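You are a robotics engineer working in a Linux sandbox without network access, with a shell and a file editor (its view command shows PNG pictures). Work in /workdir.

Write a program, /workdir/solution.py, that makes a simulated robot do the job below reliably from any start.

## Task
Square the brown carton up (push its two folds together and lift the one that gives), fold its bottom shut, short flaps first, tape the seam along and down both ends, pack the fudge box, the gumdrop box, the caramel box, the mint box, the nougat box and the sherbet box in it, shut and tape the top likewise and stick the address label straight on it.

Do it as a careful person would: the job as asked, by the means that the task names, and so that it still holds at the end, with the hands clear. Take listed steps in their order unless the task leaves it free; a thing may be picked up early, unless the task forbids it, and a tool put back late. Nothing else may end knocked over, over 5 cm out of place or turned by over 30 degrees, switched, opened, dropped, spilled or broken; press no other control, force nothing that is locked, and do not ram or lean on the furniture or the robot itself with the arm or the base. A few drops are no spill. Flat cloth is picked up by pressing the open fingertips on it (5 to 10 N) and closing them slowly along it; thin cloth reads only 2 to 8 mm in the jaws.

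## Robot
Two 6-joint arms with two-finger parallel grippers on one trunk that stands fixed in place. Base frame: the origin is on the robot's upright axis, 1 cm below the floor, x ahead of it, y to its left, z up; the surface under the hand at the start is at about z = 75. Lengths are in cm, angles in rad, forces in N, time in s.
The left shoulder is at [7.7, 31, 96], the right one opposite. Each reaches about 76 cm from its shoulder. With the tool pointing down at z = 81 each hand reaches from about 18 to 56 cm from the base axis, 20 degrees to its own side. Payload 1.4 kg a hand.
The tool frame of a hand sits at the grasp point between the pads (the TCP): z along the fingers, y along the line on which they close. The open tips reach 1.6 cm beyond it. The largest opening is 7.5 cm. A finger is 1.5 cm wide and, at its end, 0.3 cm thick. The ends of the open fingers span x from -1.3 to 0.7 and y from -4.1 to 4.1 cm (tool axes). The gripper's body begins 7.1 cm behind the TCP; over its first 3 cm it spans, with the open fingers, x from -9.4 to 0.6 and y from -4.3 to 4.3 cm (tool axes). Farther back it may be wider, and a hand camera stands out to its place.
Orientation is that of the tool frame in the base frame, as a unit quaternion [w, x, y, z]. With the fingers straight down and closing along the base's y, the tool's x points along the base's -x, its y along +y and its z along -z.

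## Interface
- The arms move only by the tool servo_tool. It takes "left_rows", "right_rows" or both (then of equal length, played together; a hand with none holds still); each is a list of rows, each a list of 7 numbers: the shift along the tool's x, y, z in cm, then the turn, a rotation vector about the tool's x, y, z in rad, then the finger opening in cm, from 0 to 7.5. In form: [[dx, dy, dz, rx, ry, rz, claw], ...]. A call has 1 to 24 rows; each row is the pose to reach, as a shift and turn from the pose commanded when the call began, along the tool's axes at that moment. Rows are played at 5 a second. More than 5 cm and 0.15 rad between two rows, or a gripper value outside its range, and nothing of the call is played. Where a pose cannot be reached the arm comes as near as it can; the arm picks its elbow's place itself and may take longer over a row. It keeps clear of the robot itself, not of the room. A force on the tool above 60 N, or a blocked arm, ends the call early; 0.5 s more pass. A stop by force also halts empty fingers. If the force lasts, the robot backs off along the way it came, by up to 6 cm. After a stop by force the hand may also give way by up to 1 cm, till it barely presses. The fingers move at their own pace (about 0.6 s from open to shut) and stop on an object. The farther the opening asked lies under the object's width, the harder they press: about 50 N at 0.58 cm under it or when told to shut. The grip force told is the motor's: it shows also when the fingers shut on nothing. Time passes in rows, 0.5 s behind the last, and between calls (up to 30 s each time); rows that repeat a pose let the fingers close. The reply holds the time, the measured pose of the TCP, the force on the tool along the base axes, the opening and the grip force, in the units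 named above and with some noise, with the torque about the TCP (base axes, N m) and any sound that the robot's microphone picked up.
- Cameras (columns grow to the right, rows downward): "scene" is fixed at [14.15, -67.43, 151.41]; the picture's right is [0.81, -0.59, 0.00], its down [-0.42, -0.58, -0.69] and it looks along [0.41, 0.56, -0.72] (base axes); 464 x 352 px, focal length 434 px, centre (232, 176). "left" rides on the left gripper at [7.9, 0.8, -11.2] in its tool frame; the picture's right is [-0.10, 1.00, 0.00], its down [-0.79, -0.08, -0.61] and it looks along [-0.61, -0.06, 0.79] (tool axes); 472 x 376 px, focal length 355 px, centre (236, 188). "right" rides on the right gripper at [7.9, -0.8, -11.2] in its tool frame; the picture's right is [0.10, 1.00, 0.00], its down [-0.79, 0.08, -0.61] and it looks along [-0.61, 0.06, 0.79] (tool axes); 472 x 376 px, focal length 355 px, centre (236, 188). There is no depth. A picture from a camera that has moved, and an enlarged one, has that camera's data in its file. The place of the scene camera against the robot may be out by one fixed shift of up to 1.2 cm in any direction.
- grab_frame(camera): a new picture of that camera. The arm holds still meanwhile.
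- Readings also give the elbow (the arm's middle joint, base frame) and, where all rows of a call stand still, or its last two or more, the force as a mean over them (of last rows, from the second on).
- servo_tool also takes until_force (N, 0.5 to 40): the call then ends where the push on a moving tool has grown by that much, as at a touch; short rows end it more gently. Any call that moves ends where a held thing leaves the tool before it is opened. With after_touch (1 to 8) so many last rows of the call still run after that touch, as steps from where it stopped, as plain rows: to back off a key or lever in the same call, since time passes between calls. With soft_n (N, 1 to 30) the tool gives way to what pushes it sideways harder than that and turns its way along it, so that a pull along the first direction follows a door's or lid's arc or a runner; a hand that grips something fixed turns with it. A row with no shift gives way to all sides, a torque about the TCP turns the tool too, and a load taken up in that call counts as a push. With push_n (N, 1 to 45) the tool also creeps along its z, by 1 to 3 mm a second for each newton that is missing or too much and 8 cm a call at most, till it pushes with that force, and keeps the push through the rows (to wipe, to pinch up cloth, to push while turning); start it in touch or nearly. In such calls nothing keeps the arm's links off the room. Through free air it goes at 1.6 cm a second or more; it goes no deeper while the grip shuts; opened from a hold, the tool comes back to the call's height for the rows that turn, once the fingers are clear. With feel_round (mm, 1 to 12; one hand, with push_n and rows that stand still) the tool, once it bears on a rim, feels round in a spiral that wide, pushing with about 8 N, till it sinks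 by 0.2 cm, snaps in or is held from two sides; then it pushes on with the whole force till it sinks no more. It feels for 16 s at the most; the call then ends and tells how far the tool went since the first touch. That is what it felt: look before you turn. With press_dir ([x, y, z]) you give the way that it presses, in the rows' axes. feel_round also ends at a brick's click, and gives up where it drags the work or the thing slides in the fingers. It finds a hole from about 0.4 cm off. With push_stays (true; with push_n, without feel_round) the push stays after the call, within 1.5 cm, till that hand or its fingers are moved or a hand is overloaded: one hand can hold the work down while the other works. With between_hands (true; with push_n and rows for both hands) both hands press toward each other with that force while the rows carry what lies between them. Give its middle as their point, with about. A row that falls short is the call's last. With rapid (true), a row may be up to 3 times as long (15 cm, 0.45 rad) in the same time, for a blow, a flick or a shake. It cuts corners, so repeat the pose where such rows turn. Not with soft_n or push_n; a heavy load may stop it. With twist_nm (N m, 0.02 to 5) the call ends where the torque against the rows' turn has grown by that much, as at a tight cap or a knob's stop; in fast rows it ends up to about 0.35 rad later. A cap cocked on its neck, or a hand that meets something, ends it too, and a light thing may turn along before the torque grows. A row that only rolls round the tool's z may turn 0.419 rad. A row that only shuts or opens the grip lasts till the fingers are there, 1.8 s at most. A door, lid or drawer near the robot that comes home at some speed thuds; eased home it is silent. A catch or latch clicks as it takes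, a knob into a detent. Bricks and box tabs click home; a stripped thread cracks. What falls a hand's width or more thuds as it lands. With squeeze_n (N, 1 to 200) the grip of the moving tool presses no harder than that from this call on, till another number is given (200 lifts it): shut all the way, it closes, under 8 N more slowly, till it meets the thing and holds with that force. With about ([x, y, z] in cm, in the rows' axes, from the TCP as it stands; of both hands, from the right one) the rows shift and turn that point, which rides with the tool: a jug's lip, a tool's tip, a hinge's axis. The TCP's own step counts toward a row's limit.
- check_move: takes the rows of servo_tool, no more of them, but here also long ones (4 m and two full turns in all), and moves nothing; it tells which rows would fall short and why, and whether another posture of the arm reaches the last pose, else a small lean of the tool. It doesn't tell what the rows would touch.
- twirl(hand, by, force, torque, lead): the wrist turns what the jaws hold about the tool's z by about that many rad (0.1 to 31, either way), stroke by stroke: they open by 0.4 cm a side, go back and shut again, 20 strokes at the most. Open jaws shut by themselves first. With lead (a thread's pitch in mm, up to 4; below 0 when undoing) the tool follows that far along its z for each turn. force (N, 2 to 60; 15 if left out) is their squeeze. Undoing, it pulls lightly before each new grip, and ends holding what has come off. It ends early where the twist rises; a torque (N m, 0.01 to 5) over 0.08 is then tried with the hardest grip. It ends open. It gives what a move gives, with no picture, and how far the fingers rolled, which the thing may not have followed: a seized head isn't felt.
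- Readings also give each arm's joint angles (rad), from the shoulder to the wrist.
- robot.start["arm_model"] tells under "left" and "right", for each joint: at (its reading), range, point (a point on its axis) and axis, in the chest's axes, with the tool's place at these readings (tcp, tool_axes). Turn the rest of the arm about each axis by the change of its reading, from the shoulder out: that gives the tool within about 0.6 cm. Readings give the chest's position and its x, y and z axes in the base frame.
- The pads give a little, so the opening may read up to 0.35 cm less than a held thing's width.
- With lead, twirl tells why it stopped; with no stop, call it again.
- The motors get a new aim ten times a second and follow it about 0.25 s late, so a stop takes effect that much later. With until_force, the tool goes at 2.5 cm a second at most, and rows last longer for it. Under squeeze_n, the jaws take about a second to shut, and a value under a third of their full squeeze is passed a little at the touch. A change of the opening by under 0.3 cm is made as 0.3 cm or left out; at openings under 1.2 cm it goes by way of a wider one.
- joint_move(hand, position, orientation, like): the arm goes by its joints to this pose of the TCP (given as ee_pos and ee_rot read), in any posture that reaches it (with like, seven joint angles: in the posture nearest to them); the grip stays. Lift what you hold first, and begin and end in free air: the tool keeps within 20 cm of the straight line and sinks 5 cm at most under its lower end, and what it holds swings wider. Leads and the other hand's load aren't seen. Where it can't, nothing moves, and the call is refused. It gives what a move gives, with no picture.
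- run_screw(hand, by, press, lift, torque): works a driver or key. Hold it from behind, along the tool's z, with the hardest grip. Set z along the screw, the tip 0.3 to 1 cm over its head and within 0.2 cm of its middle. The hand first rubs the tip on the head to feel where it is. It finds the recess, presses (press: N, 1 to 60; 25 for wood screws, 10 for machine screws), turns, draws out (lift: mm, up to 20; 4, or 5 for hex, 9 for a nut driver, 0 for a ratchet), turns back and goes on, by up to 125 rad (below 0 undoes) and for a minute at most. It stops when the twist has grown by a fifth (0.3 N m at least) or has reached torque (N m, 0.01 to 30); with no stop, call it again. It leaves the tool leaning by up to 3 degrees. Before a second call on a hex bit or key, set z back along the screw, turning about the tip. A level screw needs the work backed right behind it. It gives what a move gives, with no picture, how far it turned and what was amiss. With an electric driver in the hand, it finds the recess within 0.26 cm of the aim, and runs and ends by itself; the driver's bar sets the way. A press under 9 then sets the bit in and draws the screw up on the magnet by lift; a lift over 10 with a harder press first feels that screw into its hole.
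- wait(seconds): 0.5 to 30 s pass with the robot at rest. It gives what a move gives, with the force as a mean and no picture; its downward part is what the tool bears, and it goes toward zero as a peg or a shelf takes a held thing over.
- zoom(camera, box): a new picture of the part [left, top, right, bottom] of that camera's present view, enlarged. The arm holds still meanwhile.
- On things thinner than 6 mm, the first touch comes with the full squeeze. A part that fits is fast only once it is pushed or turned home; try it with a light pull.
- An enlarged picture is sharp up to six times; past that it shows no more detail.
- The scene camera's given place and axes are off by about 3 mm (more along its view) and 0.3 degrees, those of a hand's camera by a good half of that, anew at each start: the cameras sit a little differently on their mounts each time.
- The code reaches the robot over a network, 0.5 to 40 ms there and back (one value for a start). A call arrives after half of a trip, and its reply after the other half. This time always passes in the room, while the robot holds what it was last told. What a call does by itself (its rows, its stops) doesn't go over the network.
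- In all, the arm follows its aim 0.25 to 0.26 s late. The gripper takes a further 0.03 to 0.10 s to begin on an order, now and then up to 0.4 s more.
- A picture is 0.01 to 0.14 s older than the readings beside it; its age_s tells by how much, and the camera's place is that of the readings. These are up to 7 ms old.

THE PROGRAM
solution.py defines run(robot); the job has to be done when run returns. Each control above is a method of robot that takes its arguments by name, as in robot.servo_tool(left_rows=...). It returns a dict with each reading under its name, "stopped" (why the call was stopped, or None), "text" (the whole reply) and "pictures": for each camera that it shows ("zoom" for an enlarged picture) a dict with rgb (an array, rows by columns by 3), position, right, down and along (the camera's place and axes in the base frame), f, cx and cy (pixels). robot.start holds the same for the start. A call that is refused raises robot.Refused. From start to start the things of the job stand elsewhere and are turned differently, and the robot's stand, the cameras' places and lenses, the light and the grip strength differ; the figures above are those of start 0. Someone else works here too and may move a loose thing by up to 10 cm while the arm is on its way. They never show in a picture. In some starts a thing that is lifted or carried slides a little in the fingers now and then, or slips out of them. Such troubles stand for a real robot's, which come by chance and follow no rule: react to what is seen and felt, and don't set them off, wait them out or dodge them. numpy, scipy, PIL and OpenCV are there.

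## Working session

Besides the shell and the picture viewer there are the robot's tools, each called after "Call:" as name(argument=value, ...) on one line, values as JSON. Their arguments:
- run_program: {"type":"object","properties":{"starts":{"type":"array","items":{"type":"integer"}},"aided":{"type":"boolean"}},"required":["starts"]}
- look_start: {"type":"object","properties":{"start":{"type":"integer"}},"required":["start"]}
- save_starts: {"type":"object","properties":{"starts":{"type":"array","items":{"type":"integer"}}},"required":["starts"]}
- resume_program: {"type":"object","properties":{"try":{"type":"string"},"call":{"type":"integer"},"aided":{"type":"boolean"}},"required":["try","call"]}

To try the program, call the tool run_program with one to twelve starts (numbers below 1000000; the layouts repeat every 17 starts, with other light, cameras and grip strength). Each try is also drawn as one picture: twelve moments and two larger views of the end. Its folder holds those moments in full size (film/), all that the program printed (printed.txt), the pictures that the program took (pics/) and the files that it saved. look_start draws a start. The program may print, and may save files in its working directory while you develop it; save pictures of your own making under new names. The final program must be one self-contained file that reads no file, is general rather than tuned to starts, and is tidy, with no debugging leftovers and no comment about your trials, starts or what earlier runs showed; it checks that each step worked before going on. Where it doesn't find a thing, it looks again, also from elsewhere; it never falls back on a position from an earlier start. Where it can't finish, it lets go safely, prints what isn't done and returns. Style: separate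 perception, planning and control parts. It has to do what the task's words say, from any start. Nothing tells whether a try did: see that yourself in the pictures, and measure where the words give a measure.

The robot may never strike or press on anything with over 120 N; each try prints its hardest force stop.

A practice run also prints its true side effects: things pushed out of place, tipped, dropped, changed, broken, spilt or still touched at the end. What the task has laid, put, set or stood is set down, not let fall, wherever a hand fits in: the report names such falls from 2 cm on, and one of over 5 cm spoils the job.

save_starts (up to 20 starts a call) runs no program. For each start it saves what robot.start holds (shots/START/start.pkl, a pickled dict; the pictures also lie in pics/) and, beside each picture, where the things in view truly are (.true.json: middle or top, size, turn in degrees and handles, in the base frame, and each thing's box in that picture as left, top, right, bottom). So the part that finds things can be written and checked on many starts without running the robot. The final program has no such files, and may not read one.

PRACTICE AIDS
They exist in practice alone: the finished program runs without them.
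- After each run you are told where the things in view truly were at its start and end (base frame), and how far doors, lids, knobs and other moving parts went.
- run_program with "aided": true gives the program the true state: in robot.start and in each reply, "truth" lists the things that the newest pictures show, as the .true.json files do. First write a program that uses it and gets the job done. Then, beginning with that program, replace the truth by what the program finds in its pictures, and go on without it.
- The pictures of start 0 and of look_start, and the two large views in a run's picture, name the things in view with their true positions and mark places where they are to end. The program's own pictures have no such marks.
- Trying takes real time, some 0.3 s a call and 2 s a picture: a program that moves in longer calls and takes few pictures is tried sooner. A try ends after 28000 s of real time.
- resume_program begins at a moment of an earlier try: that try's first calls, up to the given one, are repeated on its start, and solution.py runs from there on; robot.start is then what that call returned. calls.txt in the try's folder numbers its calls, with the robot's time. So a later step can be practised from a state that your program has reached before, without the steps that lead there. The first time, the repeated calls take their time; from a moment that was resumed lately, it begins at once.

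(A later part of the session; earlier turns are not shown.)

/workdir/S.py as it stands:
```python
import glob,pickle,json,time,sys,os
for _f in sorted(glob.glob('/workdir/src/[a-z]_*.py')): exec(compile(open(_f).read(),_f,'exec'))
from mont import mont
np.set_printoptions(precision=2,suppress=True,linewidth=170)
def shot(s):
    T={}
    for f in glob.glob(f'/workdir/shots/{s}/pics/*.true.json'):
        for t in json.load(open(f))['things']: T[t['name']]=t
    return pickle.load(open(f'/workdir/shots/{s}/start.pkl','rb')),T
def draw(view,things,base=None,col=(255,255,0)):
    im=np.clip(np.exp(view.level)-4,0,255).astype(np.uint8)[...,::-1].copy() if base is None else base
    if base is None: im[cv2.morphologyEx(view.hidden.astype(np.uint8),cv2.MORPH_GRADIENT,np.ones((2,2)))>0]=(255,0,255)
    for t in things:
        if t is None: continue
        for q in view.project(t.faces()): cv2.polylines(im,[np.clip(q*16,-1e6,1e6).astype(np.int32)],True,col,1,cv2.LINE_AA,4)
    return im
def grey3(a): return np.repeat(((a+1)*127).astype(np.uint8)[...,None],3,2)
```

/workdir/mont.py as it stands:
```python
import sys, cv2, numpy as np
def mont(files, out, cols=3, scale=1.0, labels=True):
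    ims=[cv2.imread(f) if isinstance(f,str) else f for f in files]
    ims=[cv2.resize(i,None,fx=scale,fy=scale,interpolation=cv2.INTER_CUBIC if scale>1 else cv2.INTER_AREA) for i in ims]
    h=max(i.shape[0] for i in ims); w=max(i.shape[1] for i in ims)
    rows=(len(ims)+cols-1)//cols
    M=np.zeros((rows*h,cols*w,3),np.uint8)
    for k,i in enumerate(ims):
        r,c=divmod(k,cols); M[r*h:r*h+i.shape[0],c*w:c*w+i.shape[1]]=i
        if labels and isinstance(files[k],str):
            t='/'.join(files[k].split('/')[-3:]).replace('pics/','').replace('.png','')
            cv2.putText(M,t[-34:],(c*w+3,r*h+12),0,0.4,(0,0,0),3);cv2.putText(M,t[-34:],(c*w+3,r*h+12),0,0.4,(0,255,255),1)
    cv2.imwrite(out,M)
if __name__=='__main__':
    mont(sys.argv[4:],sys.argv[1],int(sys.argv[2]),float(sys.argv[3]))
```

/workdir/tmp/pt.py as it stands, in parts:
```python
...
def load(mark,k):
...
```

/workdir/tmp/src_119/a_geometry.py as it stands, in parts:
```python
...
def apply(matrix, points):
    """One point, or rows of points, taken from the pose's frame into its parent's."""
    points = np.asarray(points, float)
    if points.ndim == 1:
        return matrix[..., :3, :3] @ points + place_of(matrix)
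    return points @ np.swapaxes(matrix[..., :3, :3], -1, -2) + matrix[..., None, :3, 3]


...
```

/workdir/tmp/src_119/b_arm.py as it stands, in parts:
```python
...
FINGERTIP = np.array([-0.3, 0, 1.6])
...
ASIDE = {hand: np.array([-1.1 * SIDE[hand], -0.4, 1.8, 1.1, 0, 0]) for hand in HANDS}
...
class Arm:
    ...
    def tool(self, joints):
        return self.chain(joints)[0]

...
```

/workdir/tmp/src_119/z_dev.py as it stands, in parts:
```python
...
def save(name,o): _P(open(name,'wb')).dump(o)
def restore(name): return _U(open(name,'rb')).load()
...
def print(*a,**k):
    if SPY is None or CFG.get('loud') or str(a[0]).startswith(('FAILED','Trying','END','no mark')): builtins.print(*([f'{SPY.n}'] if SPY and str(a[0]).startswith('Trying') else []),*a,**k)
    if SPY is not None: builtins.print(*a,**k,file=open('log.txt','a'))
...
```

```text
264 Trying again: a move was cut short (stopped in row 1 (left hand): the held thing left the tool; the commanded pose is now the measured one)
308 Trying again: a move was cut short (stopped in row 8 (left hand): the held thing left the tool; the commanded pose is now the measured one)
810 Trying again: the box is not to be seen
825 Trying again: the box is not to be seen
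845 Trying again: the box is not to be seen
859 Trying again: the box is not to be seen
952 Trying again: the fingers do not meet the gumdrop box
975 Trying again: the box is not to be seen
995 Trying again: the box is not to be seen
FAILED pack the gumdrop box 999 Trouble('the box is not to be seen') look_for:2286 < look_at_box:2306 < g:3516 < g:3550 < pack_box:3174

start 195: the program ran to its end; ended at 2065 s after 1299 calls; force stops 0; side effects: parcel right top is still touched; picture: runs/119_start195/film.png
truly, at the start (base frame, cm): brown carton inside top [33.3, -17.4, 83.7], turned -105.0 degrees; gumdrop box middle [29.7, 22.9, 76.4], turned -74.0 degrees; caramel box middle [46.5, 6.9, 76.6], turned 166.0 degrees; mint box middle [59.2, -0.8, 76.0], turned 99.0 degrees; nougat box middle [60.5, -10.2, 76.4], turned -6.0 degrees; sherbet box middle [32.9, 12.5, 76.5], turned 89.0 degrees; address label middle [58.2, -50.6, 82.4], turned -132.0 degrees; brown carton back wall middle [33.1, -34.9, 76.0], turned to 178.0 degrees (shut 90.0, open 0.0); brown carton back top flap middle [42.2, -37.4, 76.0], turned to 0.0 degrees (shut 90.0, open 0.0); brown carton back bottom flap middle [24.1, -32.5, 76.0], turned to 0.0 degrees (shut 90.0, open 0.0); brown carton left wall middle [38.5, -15.1, 75.7], turned to 2.0 degrees (shut 90.0, open 0.0); brown carton front top flap middle [46.6, -21.0, 75.0], turned to 0.0 degrees (shut 90.0, open 0.0); brown carton front bottom flap middle [28.5, -16.1, 75.0], turned to 0.0 degrees (shut 90.0, open 0.0); brown carton left top flap middle [47.2, -17.5, 75.7], turned to 0.0 degrees (shut 90.0, open 0.0); brown carton left bottom flap middle [29.8, -12.8, 75.7], turned to 0.0 degrees (shut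 90.0, open 0.0); red tape gun middle [29.4, -57.2, 77.7], turned 7.0 degrees
truly, at the end (base frame, cm): brown carton middle [49.6, 1.6, 80.1], turned -38.0 degrees; fudge box middle [53.8, -7.5, 79.9], turned 129.0 degrees; gumdrop box middle [41.8, -7.6, 76.9], turned -126.0 degrees; caramel box middle [48.6, -11.2, 78.8], turned -144.0 degrees; nougat box middle [44.5, -2.0, 82.0], turned 54.0 degrees; sherbet box middle [48.6, -12.9, 82.0], turned 54.0 degrees; address label middle [58.2, -50.6, 82.4], turned -132.0 degrees; brown carton right top flap middle [50.5, -10.4, 84.9], turned to 87.9 degrees (shut 90.0, open 0.0); brown carton back top flap middle [39.2, -12.5, 89.5], turned to -1.1 degrees (shut 90.0, open 0.0); brown carton right wall middle [54.0, -13.0, 80.1], turned to 87.8 degrees (shut 90.0, open 0.0); brown carton back wall middle [39.3, -12.4, 80.1], turned to 92.2 degrees (shut 90.0, open 0.0); brown carton right bottom flap middle [50.5, -10.4, 75.4], turned to 89.7 degrees (shut 90.0, open 0.0); brown carton front top flap middle [47.8, -0.7, 88.4], turned to 41.1 degrees (shut 90.0, open 0.0); brown carton back bottom flap middle [42.0, -9.1, 75.0], turned to 90.0 degrees (shut 90.0, open 0.0); brown carton left top flap middle [38.3, -0.4, 84.4], turned to 94.2 degrees (shut 90.0, open 0.0); brown carton left wall middle [34.8, 2.1, 80.1], turned to 87.8 degrees (shut 90.0, open 0.0)
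truly, parts that move: brown carton back wall turns from 90 (shut) to 0 (open) degrees: 178 at the start, 45 to 178 on the way, 92.2 at the end; brown carton back top flap turns from 90 (shut) to 0 (open) degrees: 0 at the start, -13.1 to 2.2 on the way, -1.1 at the end; brown carton back bottom flap turns from 90 (shut) to 0 (open) degrees: 0 at the start, -22.6 to 90.7 on the way, 90 at the end; brown carton left wall turns from 90 (shut) to 0 (open) degrees: 2 at the start, 2 to 108.3 on the way, 87.8 at the end; brown carton front top flap turns from 90 (shut) to 0 (open) degrees: 0 at the start, -15.4 to 71.4 on the way, 41.1 at the end; brown carton front bottom flap turns from 90 (shut) to 0 (open) degrees: 0 at the start, -5.4 to 90.5 on the way, 90 at the end; brown carton left top flap turns from 90 (shut) to 0 (open) degrees: 0 at the start, -8.7 to 158.9 on the way, 94.2 at the end; brown carton left bottom flap turns from 90 (shut) to 0 (open) degrees: 0 at the start, -0.6 to 161.1 on the way, 89.7 at the end
156 Trying again: something lies where the fudge box is to go
1002 Trying again: a move was cut short (stopped in row 5 (left hand): the held thing left the tool; the commanded pose is now the measured one)
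FAILED fold the long top flaps 1298 Trouble('it did not work in several tries') until:2432 < shape:2722 < fold_long_flap:3112 < fold_long_top_flaps:3150 < run:3605

start 196: the program ran to its end; ended at 1542 s after 914 calls; force stops 0; side effects: none; picture: runs/119_start196/film.png
truly, at the start (base frame, cm): fudge box middle [37.1, 10.5, 75.2], turned 0.0 degrees; brown carton inside top [43.0, -7.5, 82.3], turned -95.0 degrees; gumdrop box middle [39.6, 21.1, 74.9], turned -3.0 degrees; caramel box middle [49.8, 20.9, 75.1], turned 105.0 degrees; mint box middle [71.9, 11.1, 74.6], turned -58.0 degrees; nougat box middle [51.1, 11.0, 74.9], turned 88.0 degrees; sherbet box middle [52.2, 33.8, 75.0], turned -160.0 degrees; address label middle [70.2, -36.0, 81.0], turned -91.0 degrees; brown carton back bottom flap middle [36.6, -24.0, 74.6], turned to 0.0 degrees (shut 90.0, open 0.0); brown carton front bottom flap middle [38.1, -7.1, 73.6], turned to 0.0 degrees (shut 90.0, open 0.0); brown carton left bottom flap middle [38.8, -3.6, 74.3], turned to 0.0 degrees (shut 90.0, open 0.0); brown carton right bottom flap middle [36.7, -27.5, 73.9], turned to -0.0 degrees (shut 90.0, open 0.0); brown carton back wall middle [46.0, -24.8, 74.6], turned to 178.0 degrees (shut 90.0, open 0.0); brown carton left wall middle [47.7, -4.4, 74.3], turned to 2.0 degrees (shut 90.0, open 0.0); brown carton right wall middle [45.7, -28.3, 73.9], turned to 2.0 degrees (shut 90.0, open 0.0); brown carton back top flap middle [55.3, -25.6, 74.6], turned to 0.0 degrees (shut 90.0, open 0.0)
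truly, at the end (base frame, cm): brown carton middle [39.7, -18.1, 87.1], turned -42.0 degrees; fudge box middle [41.5, 31.5, 75.2], turned 92.0 degrees; brown carton inside top [45.5, -11.6, 91.5], turned -42.0 degrees; gumdrop box middle [44.5, 41.9, 74.9], turned 107.0 degrees; caramel box middle [58.4, 43.5, 75.1], turned 105.0 degrees; mint box middle [56.5, 22.4, 74.6], turned -99.0 degrees; nougat box middle [33.5, 40.8, 74.9], turned 134.0 degrees; sherbet box middle [52.2, 33.8, 75.0], turned -160.0 degrees; address label middle [70.2, -36.0, 81.0], turned -91.0 degrees; brown carton left wall middle [36.6, -3.6, 87.1], turned to 88.8 degrees (shut 90.0, open 0.0); brown carton left bottom flap middle [39.7, -6.5, 91.1], turned to 99.0 degrees (shut 90.0, open 0.0); red tape gun middle [67.7, -49.9, 76.4], turned 139.0 degrees; label feeder middle [72.8, -36.1, 77.2], turned -91.0 degrees; brown carton front bottom flap middle [42.6, -14.9, 92.1], turned to 90.6 degrees (shut 90.0, open 0.0); brown carton back bottom flap middle [48.7, -8.6, 92.1], turned to 90.5 degrees (shut 90.0, open 0.0); brown carton left top flap middle [36.6, -3.6, 78.1], turned to 1.2 degrees (shut 90.0, open 0.0)
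truly, parts that move: brown carton back bottom flap turns from 90 (shut) to 0 (open) degrees: 0 at the start, -20.6 to 90.7 on the way, 90.5 at the end; brown carton front bottom flap turns from 90 (shut) to 0 (open) degrees: 0 at the start, -21.7 to 90.8 on the way, 90.6 at the end; brown carton left bottom flap turns from 90 (shut) to 0 (open) degrees: 0 at the start, -0.5 to 165.1 on the way, 99 at the end; brown carton right bottom flap turns from 90 (shut) to 0 (open) degrees: -0 at the start, -0.1 to 161.4 on the way, 96.8 at the end; brown carton back wall turns from 90 (shut) to 0 (open) degrees: 178 at the start, 45 to 178 on the way, 91.2 at the end; brown carton left wall turns from 90 (shut) to 0 (open) degrees: 2 at the start, 2 to 107.5 on the way, 88.8 at the end; brown carton right wall turns from 90 (shut) to 0 (open) degrees: 2 at the start, 2 to 135 on the way, 88.8 at the end; brown carton back top flap turns from 90 (shut) to 0 (open) degrees: 0 at the start, -1.4 to 17.5 on the way, 7.1 at the end
903 Trying again: the right arm fell short of its goal
FAILED tape the bottom 913 AttributeError("'NoneType' object has no attribute 'faces'") look_for:2276 < look_at_gun:2327 < g:3516 < take_gun:2644 < <lambda>:2677
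```

```bash
cd /workdir; for r in runs/119_*; do echo "== $r"; grep -A1 " up T\| waited T\| opened T\| wide T\| slid T\| up (no" $r/log.txt | cut -c1-130; done; for s in 173 193; do echo; sed -n '/^#18/,$p' runs/119_start$s/log.txt | cut -c1-200 | tail -42; done
```

```text
== runs/119_start142
   1248 up T(44.5,-5.8,-35) t3 c89 bt90 ft90 lt90 rt90
   1248 up | l tip -3.8 6.4 11.7 lag 0.3 -0.0 1.0 F -0 -1 -3 g0.0/42
   1250 waited T(44.4,-5.8,-35) t3 c89 bt90 ft90 lt90
   1250 waited | l tip -3.8 6.4 11.7 lag 0.3 0.1 0.9 F -0 0 -3 g0.0/42
   1252 opened T(45.0,-5.5,-34) t1 c89 bt90 ft90 lt90
   1252 opened | l tip -3.7 6.4 11.8 lag 0.2 -0.0 0.9 F -1 0 -2 g1.5/0
== runs/119_start171
== runs/119_start173
   1055 up T(44.9,-9.4,-39) t1 c88 bt90 ft90 lt90
   1055 up | l tip -4.2 6.0 11.1 lag 0.3 0.1 1.4 F -2 -1 -4 g0.0/40
== runs/119_start188
   1135 up T(46.8,-5.9,-39) t0 c89 bt90 ft90 lt97 rt90
   1135 up | l tip -4.3 6.1 12.6 lag -0.1 -0.0 0.0 F -0 1 -1 g0.0/43
== runs/119_start189
   1076 up T(41.2,-4.2,-41) t0 c89 bt90 ft90 lt94 rt90
   1076 up | l tip -4.7 6.0 12.6 lag -0.1 0.1 -0.3 F 1 1 -1 g0.0/45
== runs/119_start190
   1016 up T(45.0,-10.8,-40) t0 c89 bt90 ft90 lt94 rt90
   1016 up | l tip -4.5 5.9 12.1 lag 0.1 0.1 0.3 F -1 -1 -1 g0.0/42
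== runs/119_start191
   1250 up T(43.4,-6.8,-41) t0 c90 bt90 ft90 lt90 rt90
   1250 up | l tip -4.4 5.8 12.3 lag 0.0 0.1 0.2 F 0 0 -1 g0.0/38
== runs/119_start192
   1050 up T(44.9,-7.1,-37) t0 c89 bt90 ft90 lt91
   1050 up | l tip -4.9 5.9 12.3 lag 0.2 0.1 -0.2 F 1 -0 -1 g0.0/43
== runs/119_start193
   1118 up T(45.5,-9.1,-39) t0 c89 bt90 ft90 lt91 rt90
   1118 up | l tip -2.5 5.7 10.7 lag 0.3 0.1 1.8 F -2 -2 -3 g0.0/43
== runs/119_start194
== runs/119_start195
== runs/119_start196

   1013 . take_gun:17 | r tip 26.2 -38.7 0.6 lag 0.1 0.1 0.1 F -1 -0 1 g7.5/0
   1015 . take_gun:21 | r tip 26.2 -38.7 10.3 lag 0.7 1.2 2.0 F -0 0 -6 g2.2/54
   1021 seen [0.  0.  0.2] gun centre [ 0.2 -0.1 -0.4] handle [ 6.2 -0.2 -0.5] roller [18.3  0.1  7.9]  T(45.0,-9.9,-41) t0 c88 bt52 ft53 lt89 rt89
   1023 start gun centre [ 0.4 -0.2 -0.6] handle [ 6.4 -0.2 -0.5] roller [18.   0.  -5.4]  T(45.0,-9.9,-41) t0 c88 bt52 ft53 lt89 rt89
   1025 . hold_down:5 | l tip -5.9 -0.1 16.8 lag -0.1 0.1 0.1 F 1 -1 1 g7.5/0
   1026 . hold_down:8 | l tip -6.2 0.0 10.4 lag -6.3 0.5 -6.3 F 0 0 19 g7.4/0
      1027 [15.6 -5.7 98. ] [15.3 -0.2 -5.8]
      1028 [14.6 -5.7 98. ] [14.4 -0.  -5.8]
      1029 [13.6 -5.7 98.  -5.5] [12.8 -0.  -5.6]
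      1030 [13.6 -0.9 98.  -5.5 -1. ] [12.8  0.1 -0.6]
      1031 [13.6  1.2 98.  -2.5 -1. ] [11.2 -0.4  1.6]
      1032 [11.1  1.2 98.  -0.7 12.5] [ 9.8 -0.5  1.1]
      1033 [ 6.6  1.2 98.  -1.3 12.5] [6.6 0.3 1.2]
      1034 [ 2.   1.2 98.  -1.3 12.5] [2.  0.  1.2]
   1035 . lift_off:4 | l tip -6.4 -0.1 10.9 lag -0.3 0.1 -0.5 F -2 0 1 g7.5/0
   1036 . draw_back:4 | l tip -6.8 -0.1 14.8 lag 0.0 0.0 0.0 F -1 1 -3 g7.5/0
   1037 half gun centre [-0.1 -0.1 -0.5] handle [ 5.9 -0.2 -0.3] roller [1.9 0.  1.2]  T(44.6,-9.5,-41) t0 c88 bt90 ft90 lt90
   1040 . hold_down:5 | l tip -4.1 6.0 13.8 lag 0.1 -0.0 0.2 F 1 1 1 g0.0/40
   1041 . hold_down:8 | l tip -4.4 6.0 10.1 lag -4.9 0.8 -9.9 F -2 1 20 g0.0/40
      1042 [-1.4  1.2 85.  -1.  12.5] [-1.5 -0.   1.2]
      1043 [-4.9  1.2 72.  -1.  11.5] [-5.   0.2  1.2]
      1044 [-8.3  1.2 59.  -1.  10.5] [-8.3  0.2  1.1]
      1045 [-11.8   1.2  46.   -1.    9.5] [-11.9  -0.    1.1]
      1046 [-14.1   1.2  46. ] [-13.9   0.1   1.1]
      1047 [-14.1  -1.9  42. ] [-14.5   0.2  -2. ]
      1048 [-13.6  -1.9  42.    5.5   0.5] [-13.3  -0.7  -2.4]
      1049 [-13.6  -4.9  43.    5.5   1. ] [-13.3  -0.3  -5.2]
   [1050] heard: snap
      1050 [-13.6  -5.9  55.    5.5   0.5] [-13.4   0.3  -5.7]
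      1051 [-16.6  -5.9  55. ] [-16.7   0.1  -6. ]
      1052 [-17.6   8.   70. ] [-17.5   0.3   8.1]
   1053 . _lift:3 | l tip -3.6 6.0 10.7 lag -0.2 0.1 -0.7 F -2 -1 -1 g0.0/40
   1054 . _lift:3 | l tip -4.2 6.0 11.1 lag 0.3 0.1 1.4 F -2 -1 -4 g0.0/40
   1055 up T(44.9,-9.4,-39) t1 c88 bt90 ft90 lt90
   1055 up | l tip -4.2 6.0 11.1 lag 0.3 0.1 1.4 F -2 -1 -4 g0.0/40
   1056 . draw_back:4 | l tip -5.7 6.8 13.6 lag 0.6 0.1 1.8 F 1 -0 -5 g0.0/40
   1057 end gun centre [ 0.3 -0.2 -0.3] handle [ 6.4 -0.3 -0.3] roller [-17.5   0.3   8.1]  T(43.3,-7.4,-39) t11 c88 bt90 ft90 lt90
   [1058] heard: thud
   1061 . lay_gun:3 | r tip 25.3 -39.5 0.6 lag -0.0 0.2 -0.2 F -1 -1 3 g2.2/54
   1063 . lay_gun:6 | r tip 25.2 -39.4 9.5 lag 0.1 0.0 -0.0 F -1 -0 -2 g6.0/0
FAILED tape the top 1080 Trouble('the carton is not as it should be') look_at_carton:2267 < g:3504 < g:3516 < <lambda>:2723 < until:2430
   1081 end T(47.5,14.2,-6) t0 c88 bt90 ft90 lt90 rt90

   1076 . take_gun:17 | r tip 24.1 -41.5 0.5 lag 0.3 0.1 0.0 F -1 0 1 g7.5/0
   1078 . take_gun:21 | r tip 24.3 -41.7 10.4 lag 0.9 1.1 1.9 F 2 -0 -7 g2.2/54
   1084 seen [ 0.1  0.  -0.6] gun centre [ 0.4  0.1 -0.4] handle [ 6.4  0.2 -0. ] roller [18.4 -0.1  7.5]  T(45.4,-9.3,-40) t0 c89 bt52 ft53 lt91 rt88
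   1086 start gun centre [ 0.3 -0.  -0.2] handle [ 6.2  0.1 -0.1] roller [18.1  0.2 -5.8]  T(45.4,-9.3,-40) t0 c89 bt52 ft53 lt91 rt88
   1088 . hold_down:5 | l tip -5.9 -0.0 16.7 lag -0.1 0.0 0.2 F 2 -1 1 g7.5/0
   1089 . hold_down:8 | l tip -6.2 -0.0 10.4 lag -6.4 0.4 -6.0 F -0 -1 18 g7.3/0
      1090 [15.6 -5.7 98. ] [15.5 -0.1 -5.7]
      1091 [14.6 -5.7 98. ] [14.4 -0.2 -5.9]
      1092 [13.6 -5.7 98.  -5.5] [13.3  0.1 -5.7]
      1093 [13.6 -0.9 98.  -5.5 -1. ] [13.3  0.2 -0.9]
      1094 [13.6  1.2 98.  -2.5 -1. ] [10.8 -0.8  1.6]
      1095 [10.8  1.2 98.  -0.7 12.5] [ 9.1 -0.8  1. ]
      1096 [ 6.4  1.2 98.  -1.3 12.5] [6.  0.2 1.1]
      1097 [ 2.   1.2 98.  -1.3 12.5] [1.6 0.1 1.1]
   1098 . lift_off:4 | l tip -5.8 -0.2 10.9 lag -0.4 0.1 -0.6 F 3 -1 0 g7.5/0
   1099 . draw_back:4 | l tip -6.2 -0.2 14.9 lag -0.0 0.1 -0.0 F -0 0 -2 g7.5/0
   1100 half gun centre [-0.1 -0.  -0.1] handle [ 5.9 -0.   0. ] roller [1.6 0.1 1.1]  T(45.4,-9.3,-40) t0 c89 bt90 ft90 lt91
   1103 . hold_down:5 | l tip -2.0 5.5 13.8 lag 0.0 -0.0 0.2 F -1 -0 0 g0.0/42
   1104 . hold_down:8 | l tip -2.5 5.7 10.0 lag -3.7 0.9 -10.9 F -5 -2 23 g0.0/42
      1105 [-1.4  1.2 85.  -1.  12.5] [-1.8 -0.   1.1]
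      1106 [-4.9  1.2 72.  -1.  11.5] [-5.4  0.3  1.1]
      1107 [-8.3  1.2 59.  -1.  10.5] [-8.2  0.4  1. ]
      1108 [-11.8   1.2  46.   -1.    9.5] [-11.9   0.3   1. ]
      1109 [-14.1   1.2  46. ] [-14.   -0.1   1.1]
      1110 [-14.1  -1.9  42. ] [-14.   -0.   -2.1]
      1111 [-13.6  -1.9  42.    5.5   0.5] [-13.5  -0.4  -2.3]
      1112 [-13.6  -4.9  43.    5.5   1. ] [-13.4  -0.3  -5.2]
   [1113] heard: snap
      1113 [-13.6  -5.9  55.    5.5   0.5] [-13.4   0.4  -5.7]
      1114 [-16.6  -5.9  55. ] [-16.5   0.1  -6. ]
      1115 [-17.6   8.   70. ] [-17.7   0.1   8. ]
   1116 . _lift:3 | l tip -2.1 5.6 10.6 lag -0.1 0.1 -0.6 F 0 1 -1 g0.0/42
   1117 . _lift:3 | l tip -2.5 5.7 10.7 lag 0.3 0.1 1.8 F -2 -2 -3 g0.0/43
   1118 up T(45.5,-9.1,-39) t0 c89 bt90 ft90 lt91 rt90
   1118 up | l tip -2.5 5.7 10.7 lag 0.3 0.1 1.8 F -2 -2 -3 g0.0/43
   1119 . draw_back:4 | l tip -3.8 6.9 12.2 lag 0.6 -0.1 2.7 F 2 1 -6 g0.0/42
   1120 end gun centre [ 0.5 -0.2  0. ] handle [ 6.4 -0.2  0.2] roller [-17.7   0.1   8.1]  T(44.7,-7.2,-38) t6 c89 bt90 ft90 lt91 rt90
   [1121] heard: thud
   1124 . lay_gun:3 | r tip 24.3 -42.0 0.7 lag -0.1 0.0 -0.2 F -2 -1 3 g2.2/54
   1126 . lay_gun:6 | r tip 24.1 -42.0 9.3 lag 0.1 0.0 0.2 F 3 -0 -2 g6.0/0
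FAILED tape the top 1144 Trouble('the carton is not as it should be') look_at_carton:2267 < g:3504 < g:3516 < <lambda>:2723 < until:2430
   1145 end T(49.8,27.1,-10) t0 c89 bt90 ft90 lt91 rt90
```

```bash
cd /workdir && grep -A8 " opened T" runs/119_start142/log.txt | cut -c1-170; python3 -c "
from PIL import Image
fs=['runs/119_start142/dbg1248.png','runs/119_start142/dbg1252.png','runs/119_start173/dbg1055.png','runs/119_start193/dbg1118.png','runs/119_start188/dbg1135.png','runs/119_start191/dbg1250.png']
m=Image.new('RGB',(1800,1000))
for i,f in enumerate(fs):
    im=Image.open(f); m.paste(im.crop((142,86,322,236)).resize((600,500),Image.LANCZOS),(600*(i%3),500*(i//3)))
m.save('tmp/m.png')"
```

```text
   1252 opened T(45.0,-5.5,-34) t1 c89 bt90 ft90 lt90
   1252 opened | l tip -3.7 6.4 11.8 lag 0.2 -0.0 0.9 F -1 0 -2 g1.5/0
   1253 . draw_back:4 | l tip -4.7 7.6 14.9 lag 0.2 -0.1 1.2 F 1 0 -3 g1.5/0
   1254 end gun centre [ 0.1  0.1 -0.3] handle [ 6.   0.1 -0.3] roller [-17.7   0.3   8.2]  T(43.7,-3.4,-34) t13 c89 bt90 ft90 lt90 rt90
   [1255] heard: thud
   1258 . lay_gun:3 | r tip 18.6 -48.2 0.5 lag -0.1 0.1 -0.1 F 0 1 3 g2.2/54
   1260 . lay_gun:6 | r tip 18.4 -48.1 9.4 lag 0.0 0.1 0.1 F -1 1 -2 g6.0/0
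  1277 see(47.1,12.7,-8) c90 N90 R107 F90 L84 | T(46.9,12.5,-7) t0 c89 bt90 ft90 lt90 rt90
   tape [nan nan nan 48. 46. 43. 42. 38. 39. 41. 40. 41. 27. 26. 25.]
```

View /workdir/tmp/m.png

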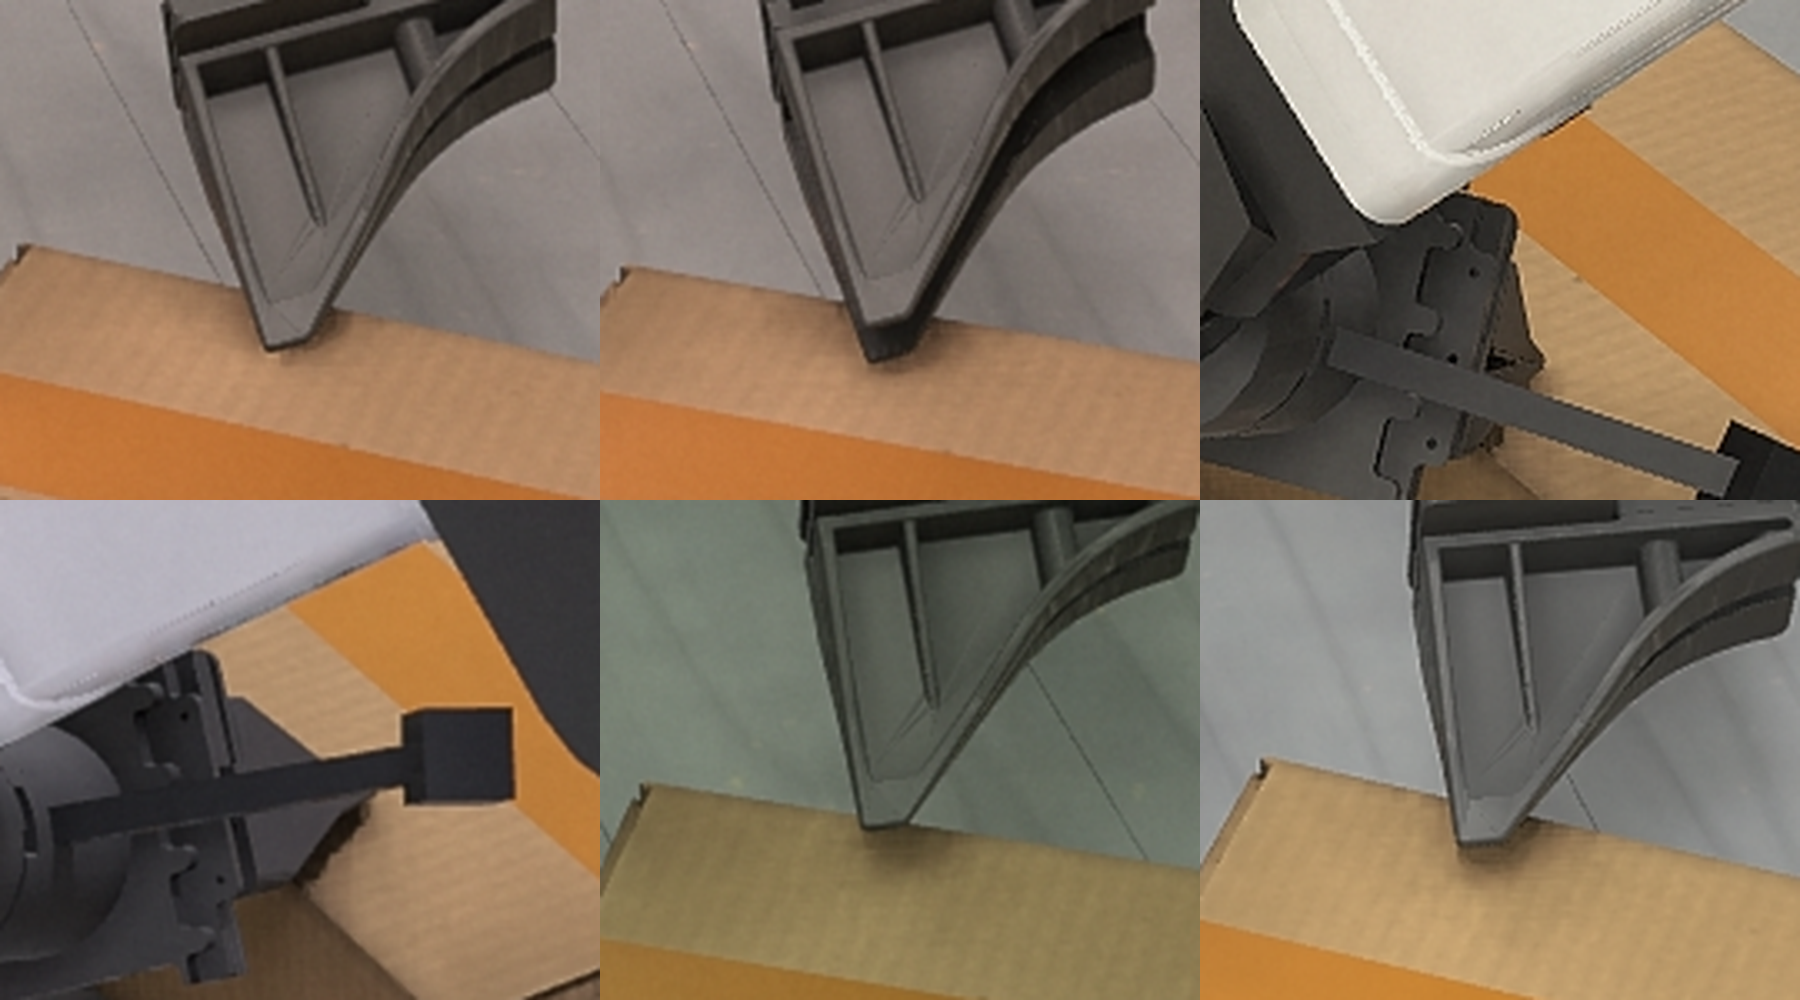

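```bash
cd /workdir && export PYTHONPATH=$PYTHONPATH:.:tmp OMP_NUM_THREADS=1 OPENBLAS_NUM_THREADS=1; ./build; sed -n 112,128p src/z_dev.py | cut -c1-260; cat > tmp/lh.py <<'EOF'
import glob,sys,time,pickle,re
from S import *
for r in sorted(glob.glob('runs/11[5-9]_*')):
    try: P=pickle.load(open(r+'/plays.pkl','rb')); J=restore(r+'/mark3.pkl')[0]
    except Exception as e: print(r,e); continue
    arm=J.hands.arm['left']; out=[]; last=-99
    for i,(h,o,s,j) in enumerate(P):
        if h!='left': continue
        a,b=arm.tool(o),arm.tool(j); d=apply(a,FINGERTIP)-apply(b,FINGERTIP); z=apply(b,FINGERTIP)[2]-J.place.table
        if d[2]<-7.3 and z>8:
            out.append((i,z,d[2],-b[2,:3]))
    print(r[5:],' | '.join(f'z{z:.1f} d{d:.1f} {w.round(2)}' for i,z,d,w in out))
EOF
python tmp/lh.py 2>&1 | cut -c1-250
```

```text
            with contextlib.suppress(Exception): print('        ',tips())
        return
    try: return _mv(s,*a,**k)
    finally:
        if SPY is not None and 'G' in JOB.dev and who.f_code.co_name!='roll':
            lag('. '+tag,[h for h in HANDS if h in k or s.busy(h)])
            if {f.name for f in traceback.extract_stack()}&set(CFG.get('trace',[])): dbg('   =')
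Hands.move=_move
PLAYS=[]
def _travelled(s,r,h,*a):
    if s.load[h] is None: PLAYS.append((h,s.ordered_joints(h),s.ideal[h].solve(s.sent[h])[0],s.joints(h))); save('plays.pkl',PLAYS)
_around(Hands,'travel',None,_travelled)
_around(Hands,'grip',None,lambda s,r,*a:a and print('  ',SPY.n,'gripped',[(s.opening(h),s.reading[h+'_finger_force']) for h in HANDS]))
_around(Hands,'aim_anew',lambda s,h,o:print('  ',SPY.n,'sync',h,place_of(s.order[h]-s.read_pose(h)).round(1)))
def _lab(s,l,*a):
    t=SPY.fresh.get('address label'); print('  ',SPY.n,'label (%.1f,%.1f,%.1f) b%.0f'%(l.x,l.y,l.yaw,l.bent),t and (apply(JOB.dev['G'],t['centre']).round(1),t['yaw']+90,t['foot_top_z']))
_around(Eyes,'look_at_laid_label',None,_lab); _around(Eyes,'look_at_label',None,_lab)
115_start133 
115_start140 
115_start142 
115_start145 
runs/115_start150 [Errno 2] No such file or directory: 'runs/115_start150/mark3.pkl'
115_start151 
115_start152 
115_start153 
115_start154 
115_start155 
115_start156 
115_start157 
116_start158 
116_start159 
runs/116_start160 [Errno 2] No such file or directory: 'runs/116_start160/plays.pkl'
116_start161 
116_start162 
116_start163 
116_start164 
116_start165 
116_start166 
116_start167 
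116_start168 
116_start169 
117_start170 
117_start171 
117_start172 
117_start173 
runs/117_start174 [Errno 2] No such file or directory: 'runs/117_start174/mark3.pkl'
117_start175 
117_start176 
117_start177 
117_start178 
117_start179 
117_start180 
117_start181 
118_start142 
118_start171 
118_start173 
118_start174 
118_start175 
118_start179 
118_start182 
118_start183 
118_start184 
118_start185 
118_start186 
118_start187 
119_start142 
119_start171 
119_start173 
119_start188 
119_start189 
119_start190 
119_start191 
119_start192 
119_start193 
119_start194 
119_start195 
119_start196 
```

```bash
cd /workdir && export PYTHONPATH=$PYTHONPATH:.:tmp OMP_NUM_THREADS=1 OPENBLAS_NUM_THREADS=1; cat > tmp/lh.py <<'EOF'
import glob,sys,time,pickle,re
from S import *
for r in sorted(glob.glob('runs/11[35-9]_*')):
    try: P=pickle.load(open(r+'/plays.pkl','rb')); J=restore(r+'/mark3.pkl')[0]
    except Exception as e: continue
    arm=J.hands.arm['left']; out=[]
    L=[p for p in P if p[0]=='left']; aside=[np.abs(p[1]-ASIDE['left']).max()<0.05 for p in L]
    Z=[apply(arm.tool(p[3]),FINGERTIP)[2]-J.place.table for p in L]
    for i in range(1,len(L)-1):
        if aside[i+1] and 2<Z[i-1]-Z[i]<4 and (abs(Z[i]-14)<1.2 or abs(Z[i]-22.5)<1.2):
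            out.append((Z[i],-arm.tool(L[i][3])[2,:3]))
    t=open(r+'/log.txt').read(); F=re.findall(r'half gun.*\n(?:.*\n){1,4}?.*hold_down:8.*tip (\S+) .* F \S+ \S+ (\S+)',t); T=re.findall(r'end gun.* t(\d+)',t)
    print(r[5:],' | '.join(f'z{z:.0f} {w.round(2)}' for z,w in out),F,T)
EOF
python tmp/lh.py 2>&1 | tr -d "'" | cut -c1-200
```

```text
113_start120 z23 [0.03 0.79 0.62] | z14 [0.03 0.79 0.61] | z14 [0.02 0.79 0.61] [(-8.3, 20), (-8.7, 21), (-8.5, 22)] [0, 0, 0]
113_start124 z22 [0.04 0.8  0.6 ] | z14 [0.04 0.8  0.6 ] [(-8.4, 20), (-8.7, 19)] [0, 0]
113_start130 z23 [0.04 0.8  0.6 ] [(-8.2, 19)] [0]
113_start140 z23 [0.04 0.8  0.6 ] | z14 [0.03 0.8  0.6 ] [(-8.1, 19), (-8.5, 20)] [0, 0]
113_start142 z23 [0.04 0.8  0.6 ] | z23 [0.04 0.8  0.6 ] | z15 [0.04 0.8  0.6 ] [(-8.3, 19), (-8.3, 20), (-8.5, 20)] [0, 0, 10]
113_start144 z23 [0.03 0.79 0.62] | z14 [0.03 0.8  0.6 ] [(-8.2, 21), (-8.4, 20)] [0, 0]
113_start145 z23 [0.04 0.8  0.6 ] [(-8.3, 19)] [0]
113_start146 z23 [0.02 0.79 0.62] | z14 [-0.    0.79  0.61] [(-8.3, 19), (-8.7, 20)] [0, 0]
113_start148 z23 [0.04 0.8  0.6 ] | z14 [0.03 0.79 0.61] [(-8.4, 19), (-8.5, 20)] [0, 0]
113_start149 z23 [0.04 0.8  0.6 ] | z14 [0.03 0.8  0.6 ] [(-8.3, 20), (-8.6, 20)] [0, 0]
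115_start133 z23 [0.12 0.85 0.51] | z14 [0.   0.9  0.44] [(-4.5, 22), (-4.6, 21)] [0, 0]
115_start140 z23 [0.06 0.87 0.48] | z14 [0.01 0.9  0.44] [(-4.3, 20), (-4.4, 20)] [0, 0]
115_start142 z23 [-0.04  0.88  0.47] | z23 [-0.04  0.88  0.47] | z14 [0.11 0.85 0.51] [(-4.2, 20), (-4.2, 20), (-4.4, 21)] [0, 0, 22]
115_start145 z23 [-0.04  0.88  0.47] [(-4.2, 18)] [0]
115_start151 z23 [-0.03  0.88  0.47] | z14 [0.01 0.9  0.44] [(-4.2, 18), (-4.4, 20)] [0, 0]
115_start152 z23 [0.77 0.63 0.12] | z14 [0.   0.9  0.44] [(-4.0, 24), (-4.4, 20)] [0, 0]
115_start153 z23 [0.14 0.9  0.42] | z14 [0.06 0.88 0.48] [(-4.3, 20), (-4.3, 20)] [0, 0]
115_start154 z22 [-0.36  0.8   0.48] | z15 [0.05 0.87 0.48] [(-2.3, 19), (-4.5, 20)] [0, 0]
115_start155 z23 [0.02 0.95 0.3 ] | z15 [0.77 0.62 0.12] [(-4.1, 21), (-4.1, 24)] [0, 0]
115_start156 z22 [-0.    0.9   0.44] | z14 [0.63 0.74 0.24] [(-2.2, 20), (-1.9, 20)] [0, 0]
115_start157 z23 [-0.07  0.93  0.37] | z23 [-0.    0.9   0.44] | z15 [-0.05  0.93  0.37] [(-4.3, 21), (-4.4, 21), (-4.5, 19)] [0, 0, 0]
116_start158 z23 [-0.15  0.89  0.43] | z14 [0.01 0.9  0.44] [(-2.1, 20), (-4.3, 20)] [0, 0]
116_start159 z23 [0.01 0.9  0.44] | z14 [0.05 0.88 0.48] [(-4.3, 20), (-2.3, 20)] [0, 0]
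116_start161 z22 [0.11 0.85 0.51] | z14 [-0.03  0.88  0.47] [(-4.1, 20), (-2.2, 21)] [0, 0]
116_start162 z23 [0.1  0.86 0.51] | z14 [0.63 0.74 0.24] [(-4.3, 21), (-2.6, 21)] [0, 0]
116_start163 z23 [0.05 0.88 0.48] | z14 [0.8  0.57 0.2 ] [(-4.3, 20), (-2.1, 22)] [0, 0]
116_start164 z23 [-0.04  0.88  0.47] | z14 [-0.02  0.88  0.47] [(-4.2, 21), (-4.3, 19)] [0, 0]
116_start165 z23 [-0.03  0.88  0.47] | z14 [0.12 0.85 0.51] [(-2.0, 18), (-4.4, 21)] [0, 0]
116_start166 z23 [-0.03  0.88  0.47] | z14 [0.05 0.87 0.48] [(-2.2, 22), (-4.7, 20)] [0, 0]
116_start167 z23 [0.02 0.79 0.61] | z14 [0.02 0.79 0.61] [(-4.4, 20), (-4.4, 21)] [0, 0]
116_start168 z23 [-0.03  0.88  0.47] [(-2.2, 20)] [0]
116_start169 z23 [-0.04  0.88  0.47] | z14 [-0.    0.9   0.44] [(-3.9, 21), (-4.6, 22)] [0, 0]
117_start170 z23 [0.14 0.9  0.42] | z14 [0.   0.9  0.44] [(-4.1, 21), (-4.3, 20)] [0, 0]
117_start171  [] []
117_start172 z23 [0.02 0.95 0.3 ] | z14 [0.02 0.95 0.3 ] [(-4.1, 20), (-4.6, 20)] [0, 0]
117_start173 z23 [-0.02  0.88  0.47] | z14 [0.02 0.79 0.62] [(-2.1, 20), (-2.6, 19)] [0, 0]
117_start175 z23 [-0.04  0.88  0.47] | z14 [-0.03  0.88  0.47] [(-4.2, 21), (-4.6, 20)] [0, 0]
117_start176 z22 [-0.04  0.88  0.47] | z14 [0.1  0.85 0.51] [(-2.3, 20), (-4.7, 22)] [0, 0]
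117_start177 z23 [0.05 0.95 0.3 ] | z22 [-0.17  0.89  0.43] | z23 [-0.04  0.88  0.47] | z15 [0.06 0.95 0.29] [(-4.0, 20), (-2.1, 21), (-4.2, 21), (-4.5, 20)] [0, 0, 0, 0]
117_start178 z23 [-0.04  0.88  0.47] | z14 [0.11 0.85 0.51] [(-4.1, 20), (-4.5, 21)] [0, 0]
117_start179 z23 [-0.35  0.8   0.48] | z14 [0.01 0.9  0.44] [(-2.2, 20), (-4.4, 21)] [0, 0]
117_start180 z23 [0.05 0.88 0.48] | z14 [0.03 0.79 0.61] [(-4.2, 18), (-4.8, 20)] [0, 0]
117_start181 z23 [0.31 0.94 0.15] | z14 [0.01 0.96 0.29] [(-4.2, 21), (-4.1, 19)] [0, 0]
118_start142 z23 [-0.08  0.92  0.38] | z14 [0.11 0.85 0.51] [(-4.2, 18), (-4.5, 22)] [0, 23]
118_start171  [] []
118_start173 z23 [-0.25  0.82  0.51] | z15 [-0.03  0.88  0.47] [(-2.3, 20), (-4.6, 20)] [0, 0]
118_start174 z23 [-0.04  0.88  0.47] | z14 [0.01 0.9  0.44] [(-4.1, 20), (-4.3, 21)] [0, 0]
118_start175 z23 [-0.04  0.88  0.47] | z14 [-0.03  0.88  0.47] [(-4.3, 19), (-4.5, 20)] [0, 0]
118_start179 z23 [-0.35  0.8   0.48] | z23 [0.07 0.88 0.48] | z14 [-0.01  0.9   0.44] [(-2.1, 21), (-2.2, 19), (-4.5, 20)] [0, 0, 0]
118_start182 z23 [0.04 0.8  0.6 ] | z14 [-0.18  0.89  0.43] [(-2.1, 20), (-2.1, 20)] [0, 0]
118_start183 z23 [-0.16  0.89  0.43] | z14 [0.11 0.85 0.51] [(-2.1, 19), (-4.7, 21)] [0, 0]
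118_start184 z23 [0.12 0.86 0.5 ] | z14 [0.06 0.87 0.48] [(-4.4, 20), (-4.0, 20)] [0, 0]
118_start185 z23 [-0.16  0.89  0.43] | z14 [-0.04  0.88  0.47] [(-2.2, 18), (-4.4, 20)] [0, 0]
118_start186 z23 [0.01 0.96 0.29] | z14 [0.1  0.85 0.51] [(-4.0, 20), (-4.3, 21)] [0, 0]
118_start187 z23 [0.14 0.9  0.42] | z14 [0.06 0.87 0.49] [(-4.3, 20), (-2.2, 20)] [0, 0]
119_start142 z23 [-0.05  0.88  0.47] | z14 [0.19 0.87 0.45] [(-4.2, 20), (-4.4, 22)] [0, 13]
119_start171 z23 [0.01 0.9  0.44] [(-2.4, 20)] [0]
119_start173 z23 [-0.26  0.82  0.52] | z14 [0.11 0.85 0.51] [(-2.1, 20), (-4.4, 20)] [0, 11]
119_start188 z23 [0.14 0.9  0.42] | z15 [0.05 0.88 0.48] [(-4.3, 20), (-4.4, 19)] [0, 0]
119_start189 z23 [-0.16  0.89  0.43] | z15 [-0.03  0.88  0.47] [(-2.1, 20), (-4.7, 20)] [0, 0]
119_start190 z22 [-0.    0.9   0.44] | z14 [0.04 0.94 0.35] [(-4.4, 21), (-4.4, 20)] [0, 0]
119_start191 z23 [-0.06  0.93  0.37] | z14 [0.01 0.95 0.3 ] [(-4.3, 20), (-4.3, 21)] [0, 0]
119_start192 z23 [-0.04  0.88  0.47] | z14 [0.15 0.89 0.42] [(-4.3, 18), (-4.7, 19)] [0, 0]
119_start193 z23 [0.05 0.94 0.35] | z14 [-0.36  0.8   0.49] [(-4.5, 20), (-2.5, 23)] [0, 6]
119_start194 z23 [-0.09  0.98  0.17] [(-4.1, 21)] [0]
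119_start195 z23 [-0.04  0.88  0.47] [(-2.1, 19)] [0]
119_start196 z23 [0.06 0.88 0.48] | z23 [0.09 0.97 0.22] | z22 [0.33 0.93 0.15] [(-4.2, 19), (-4.0, 19), (-4.0, 20)] [0, 0, 0]
```

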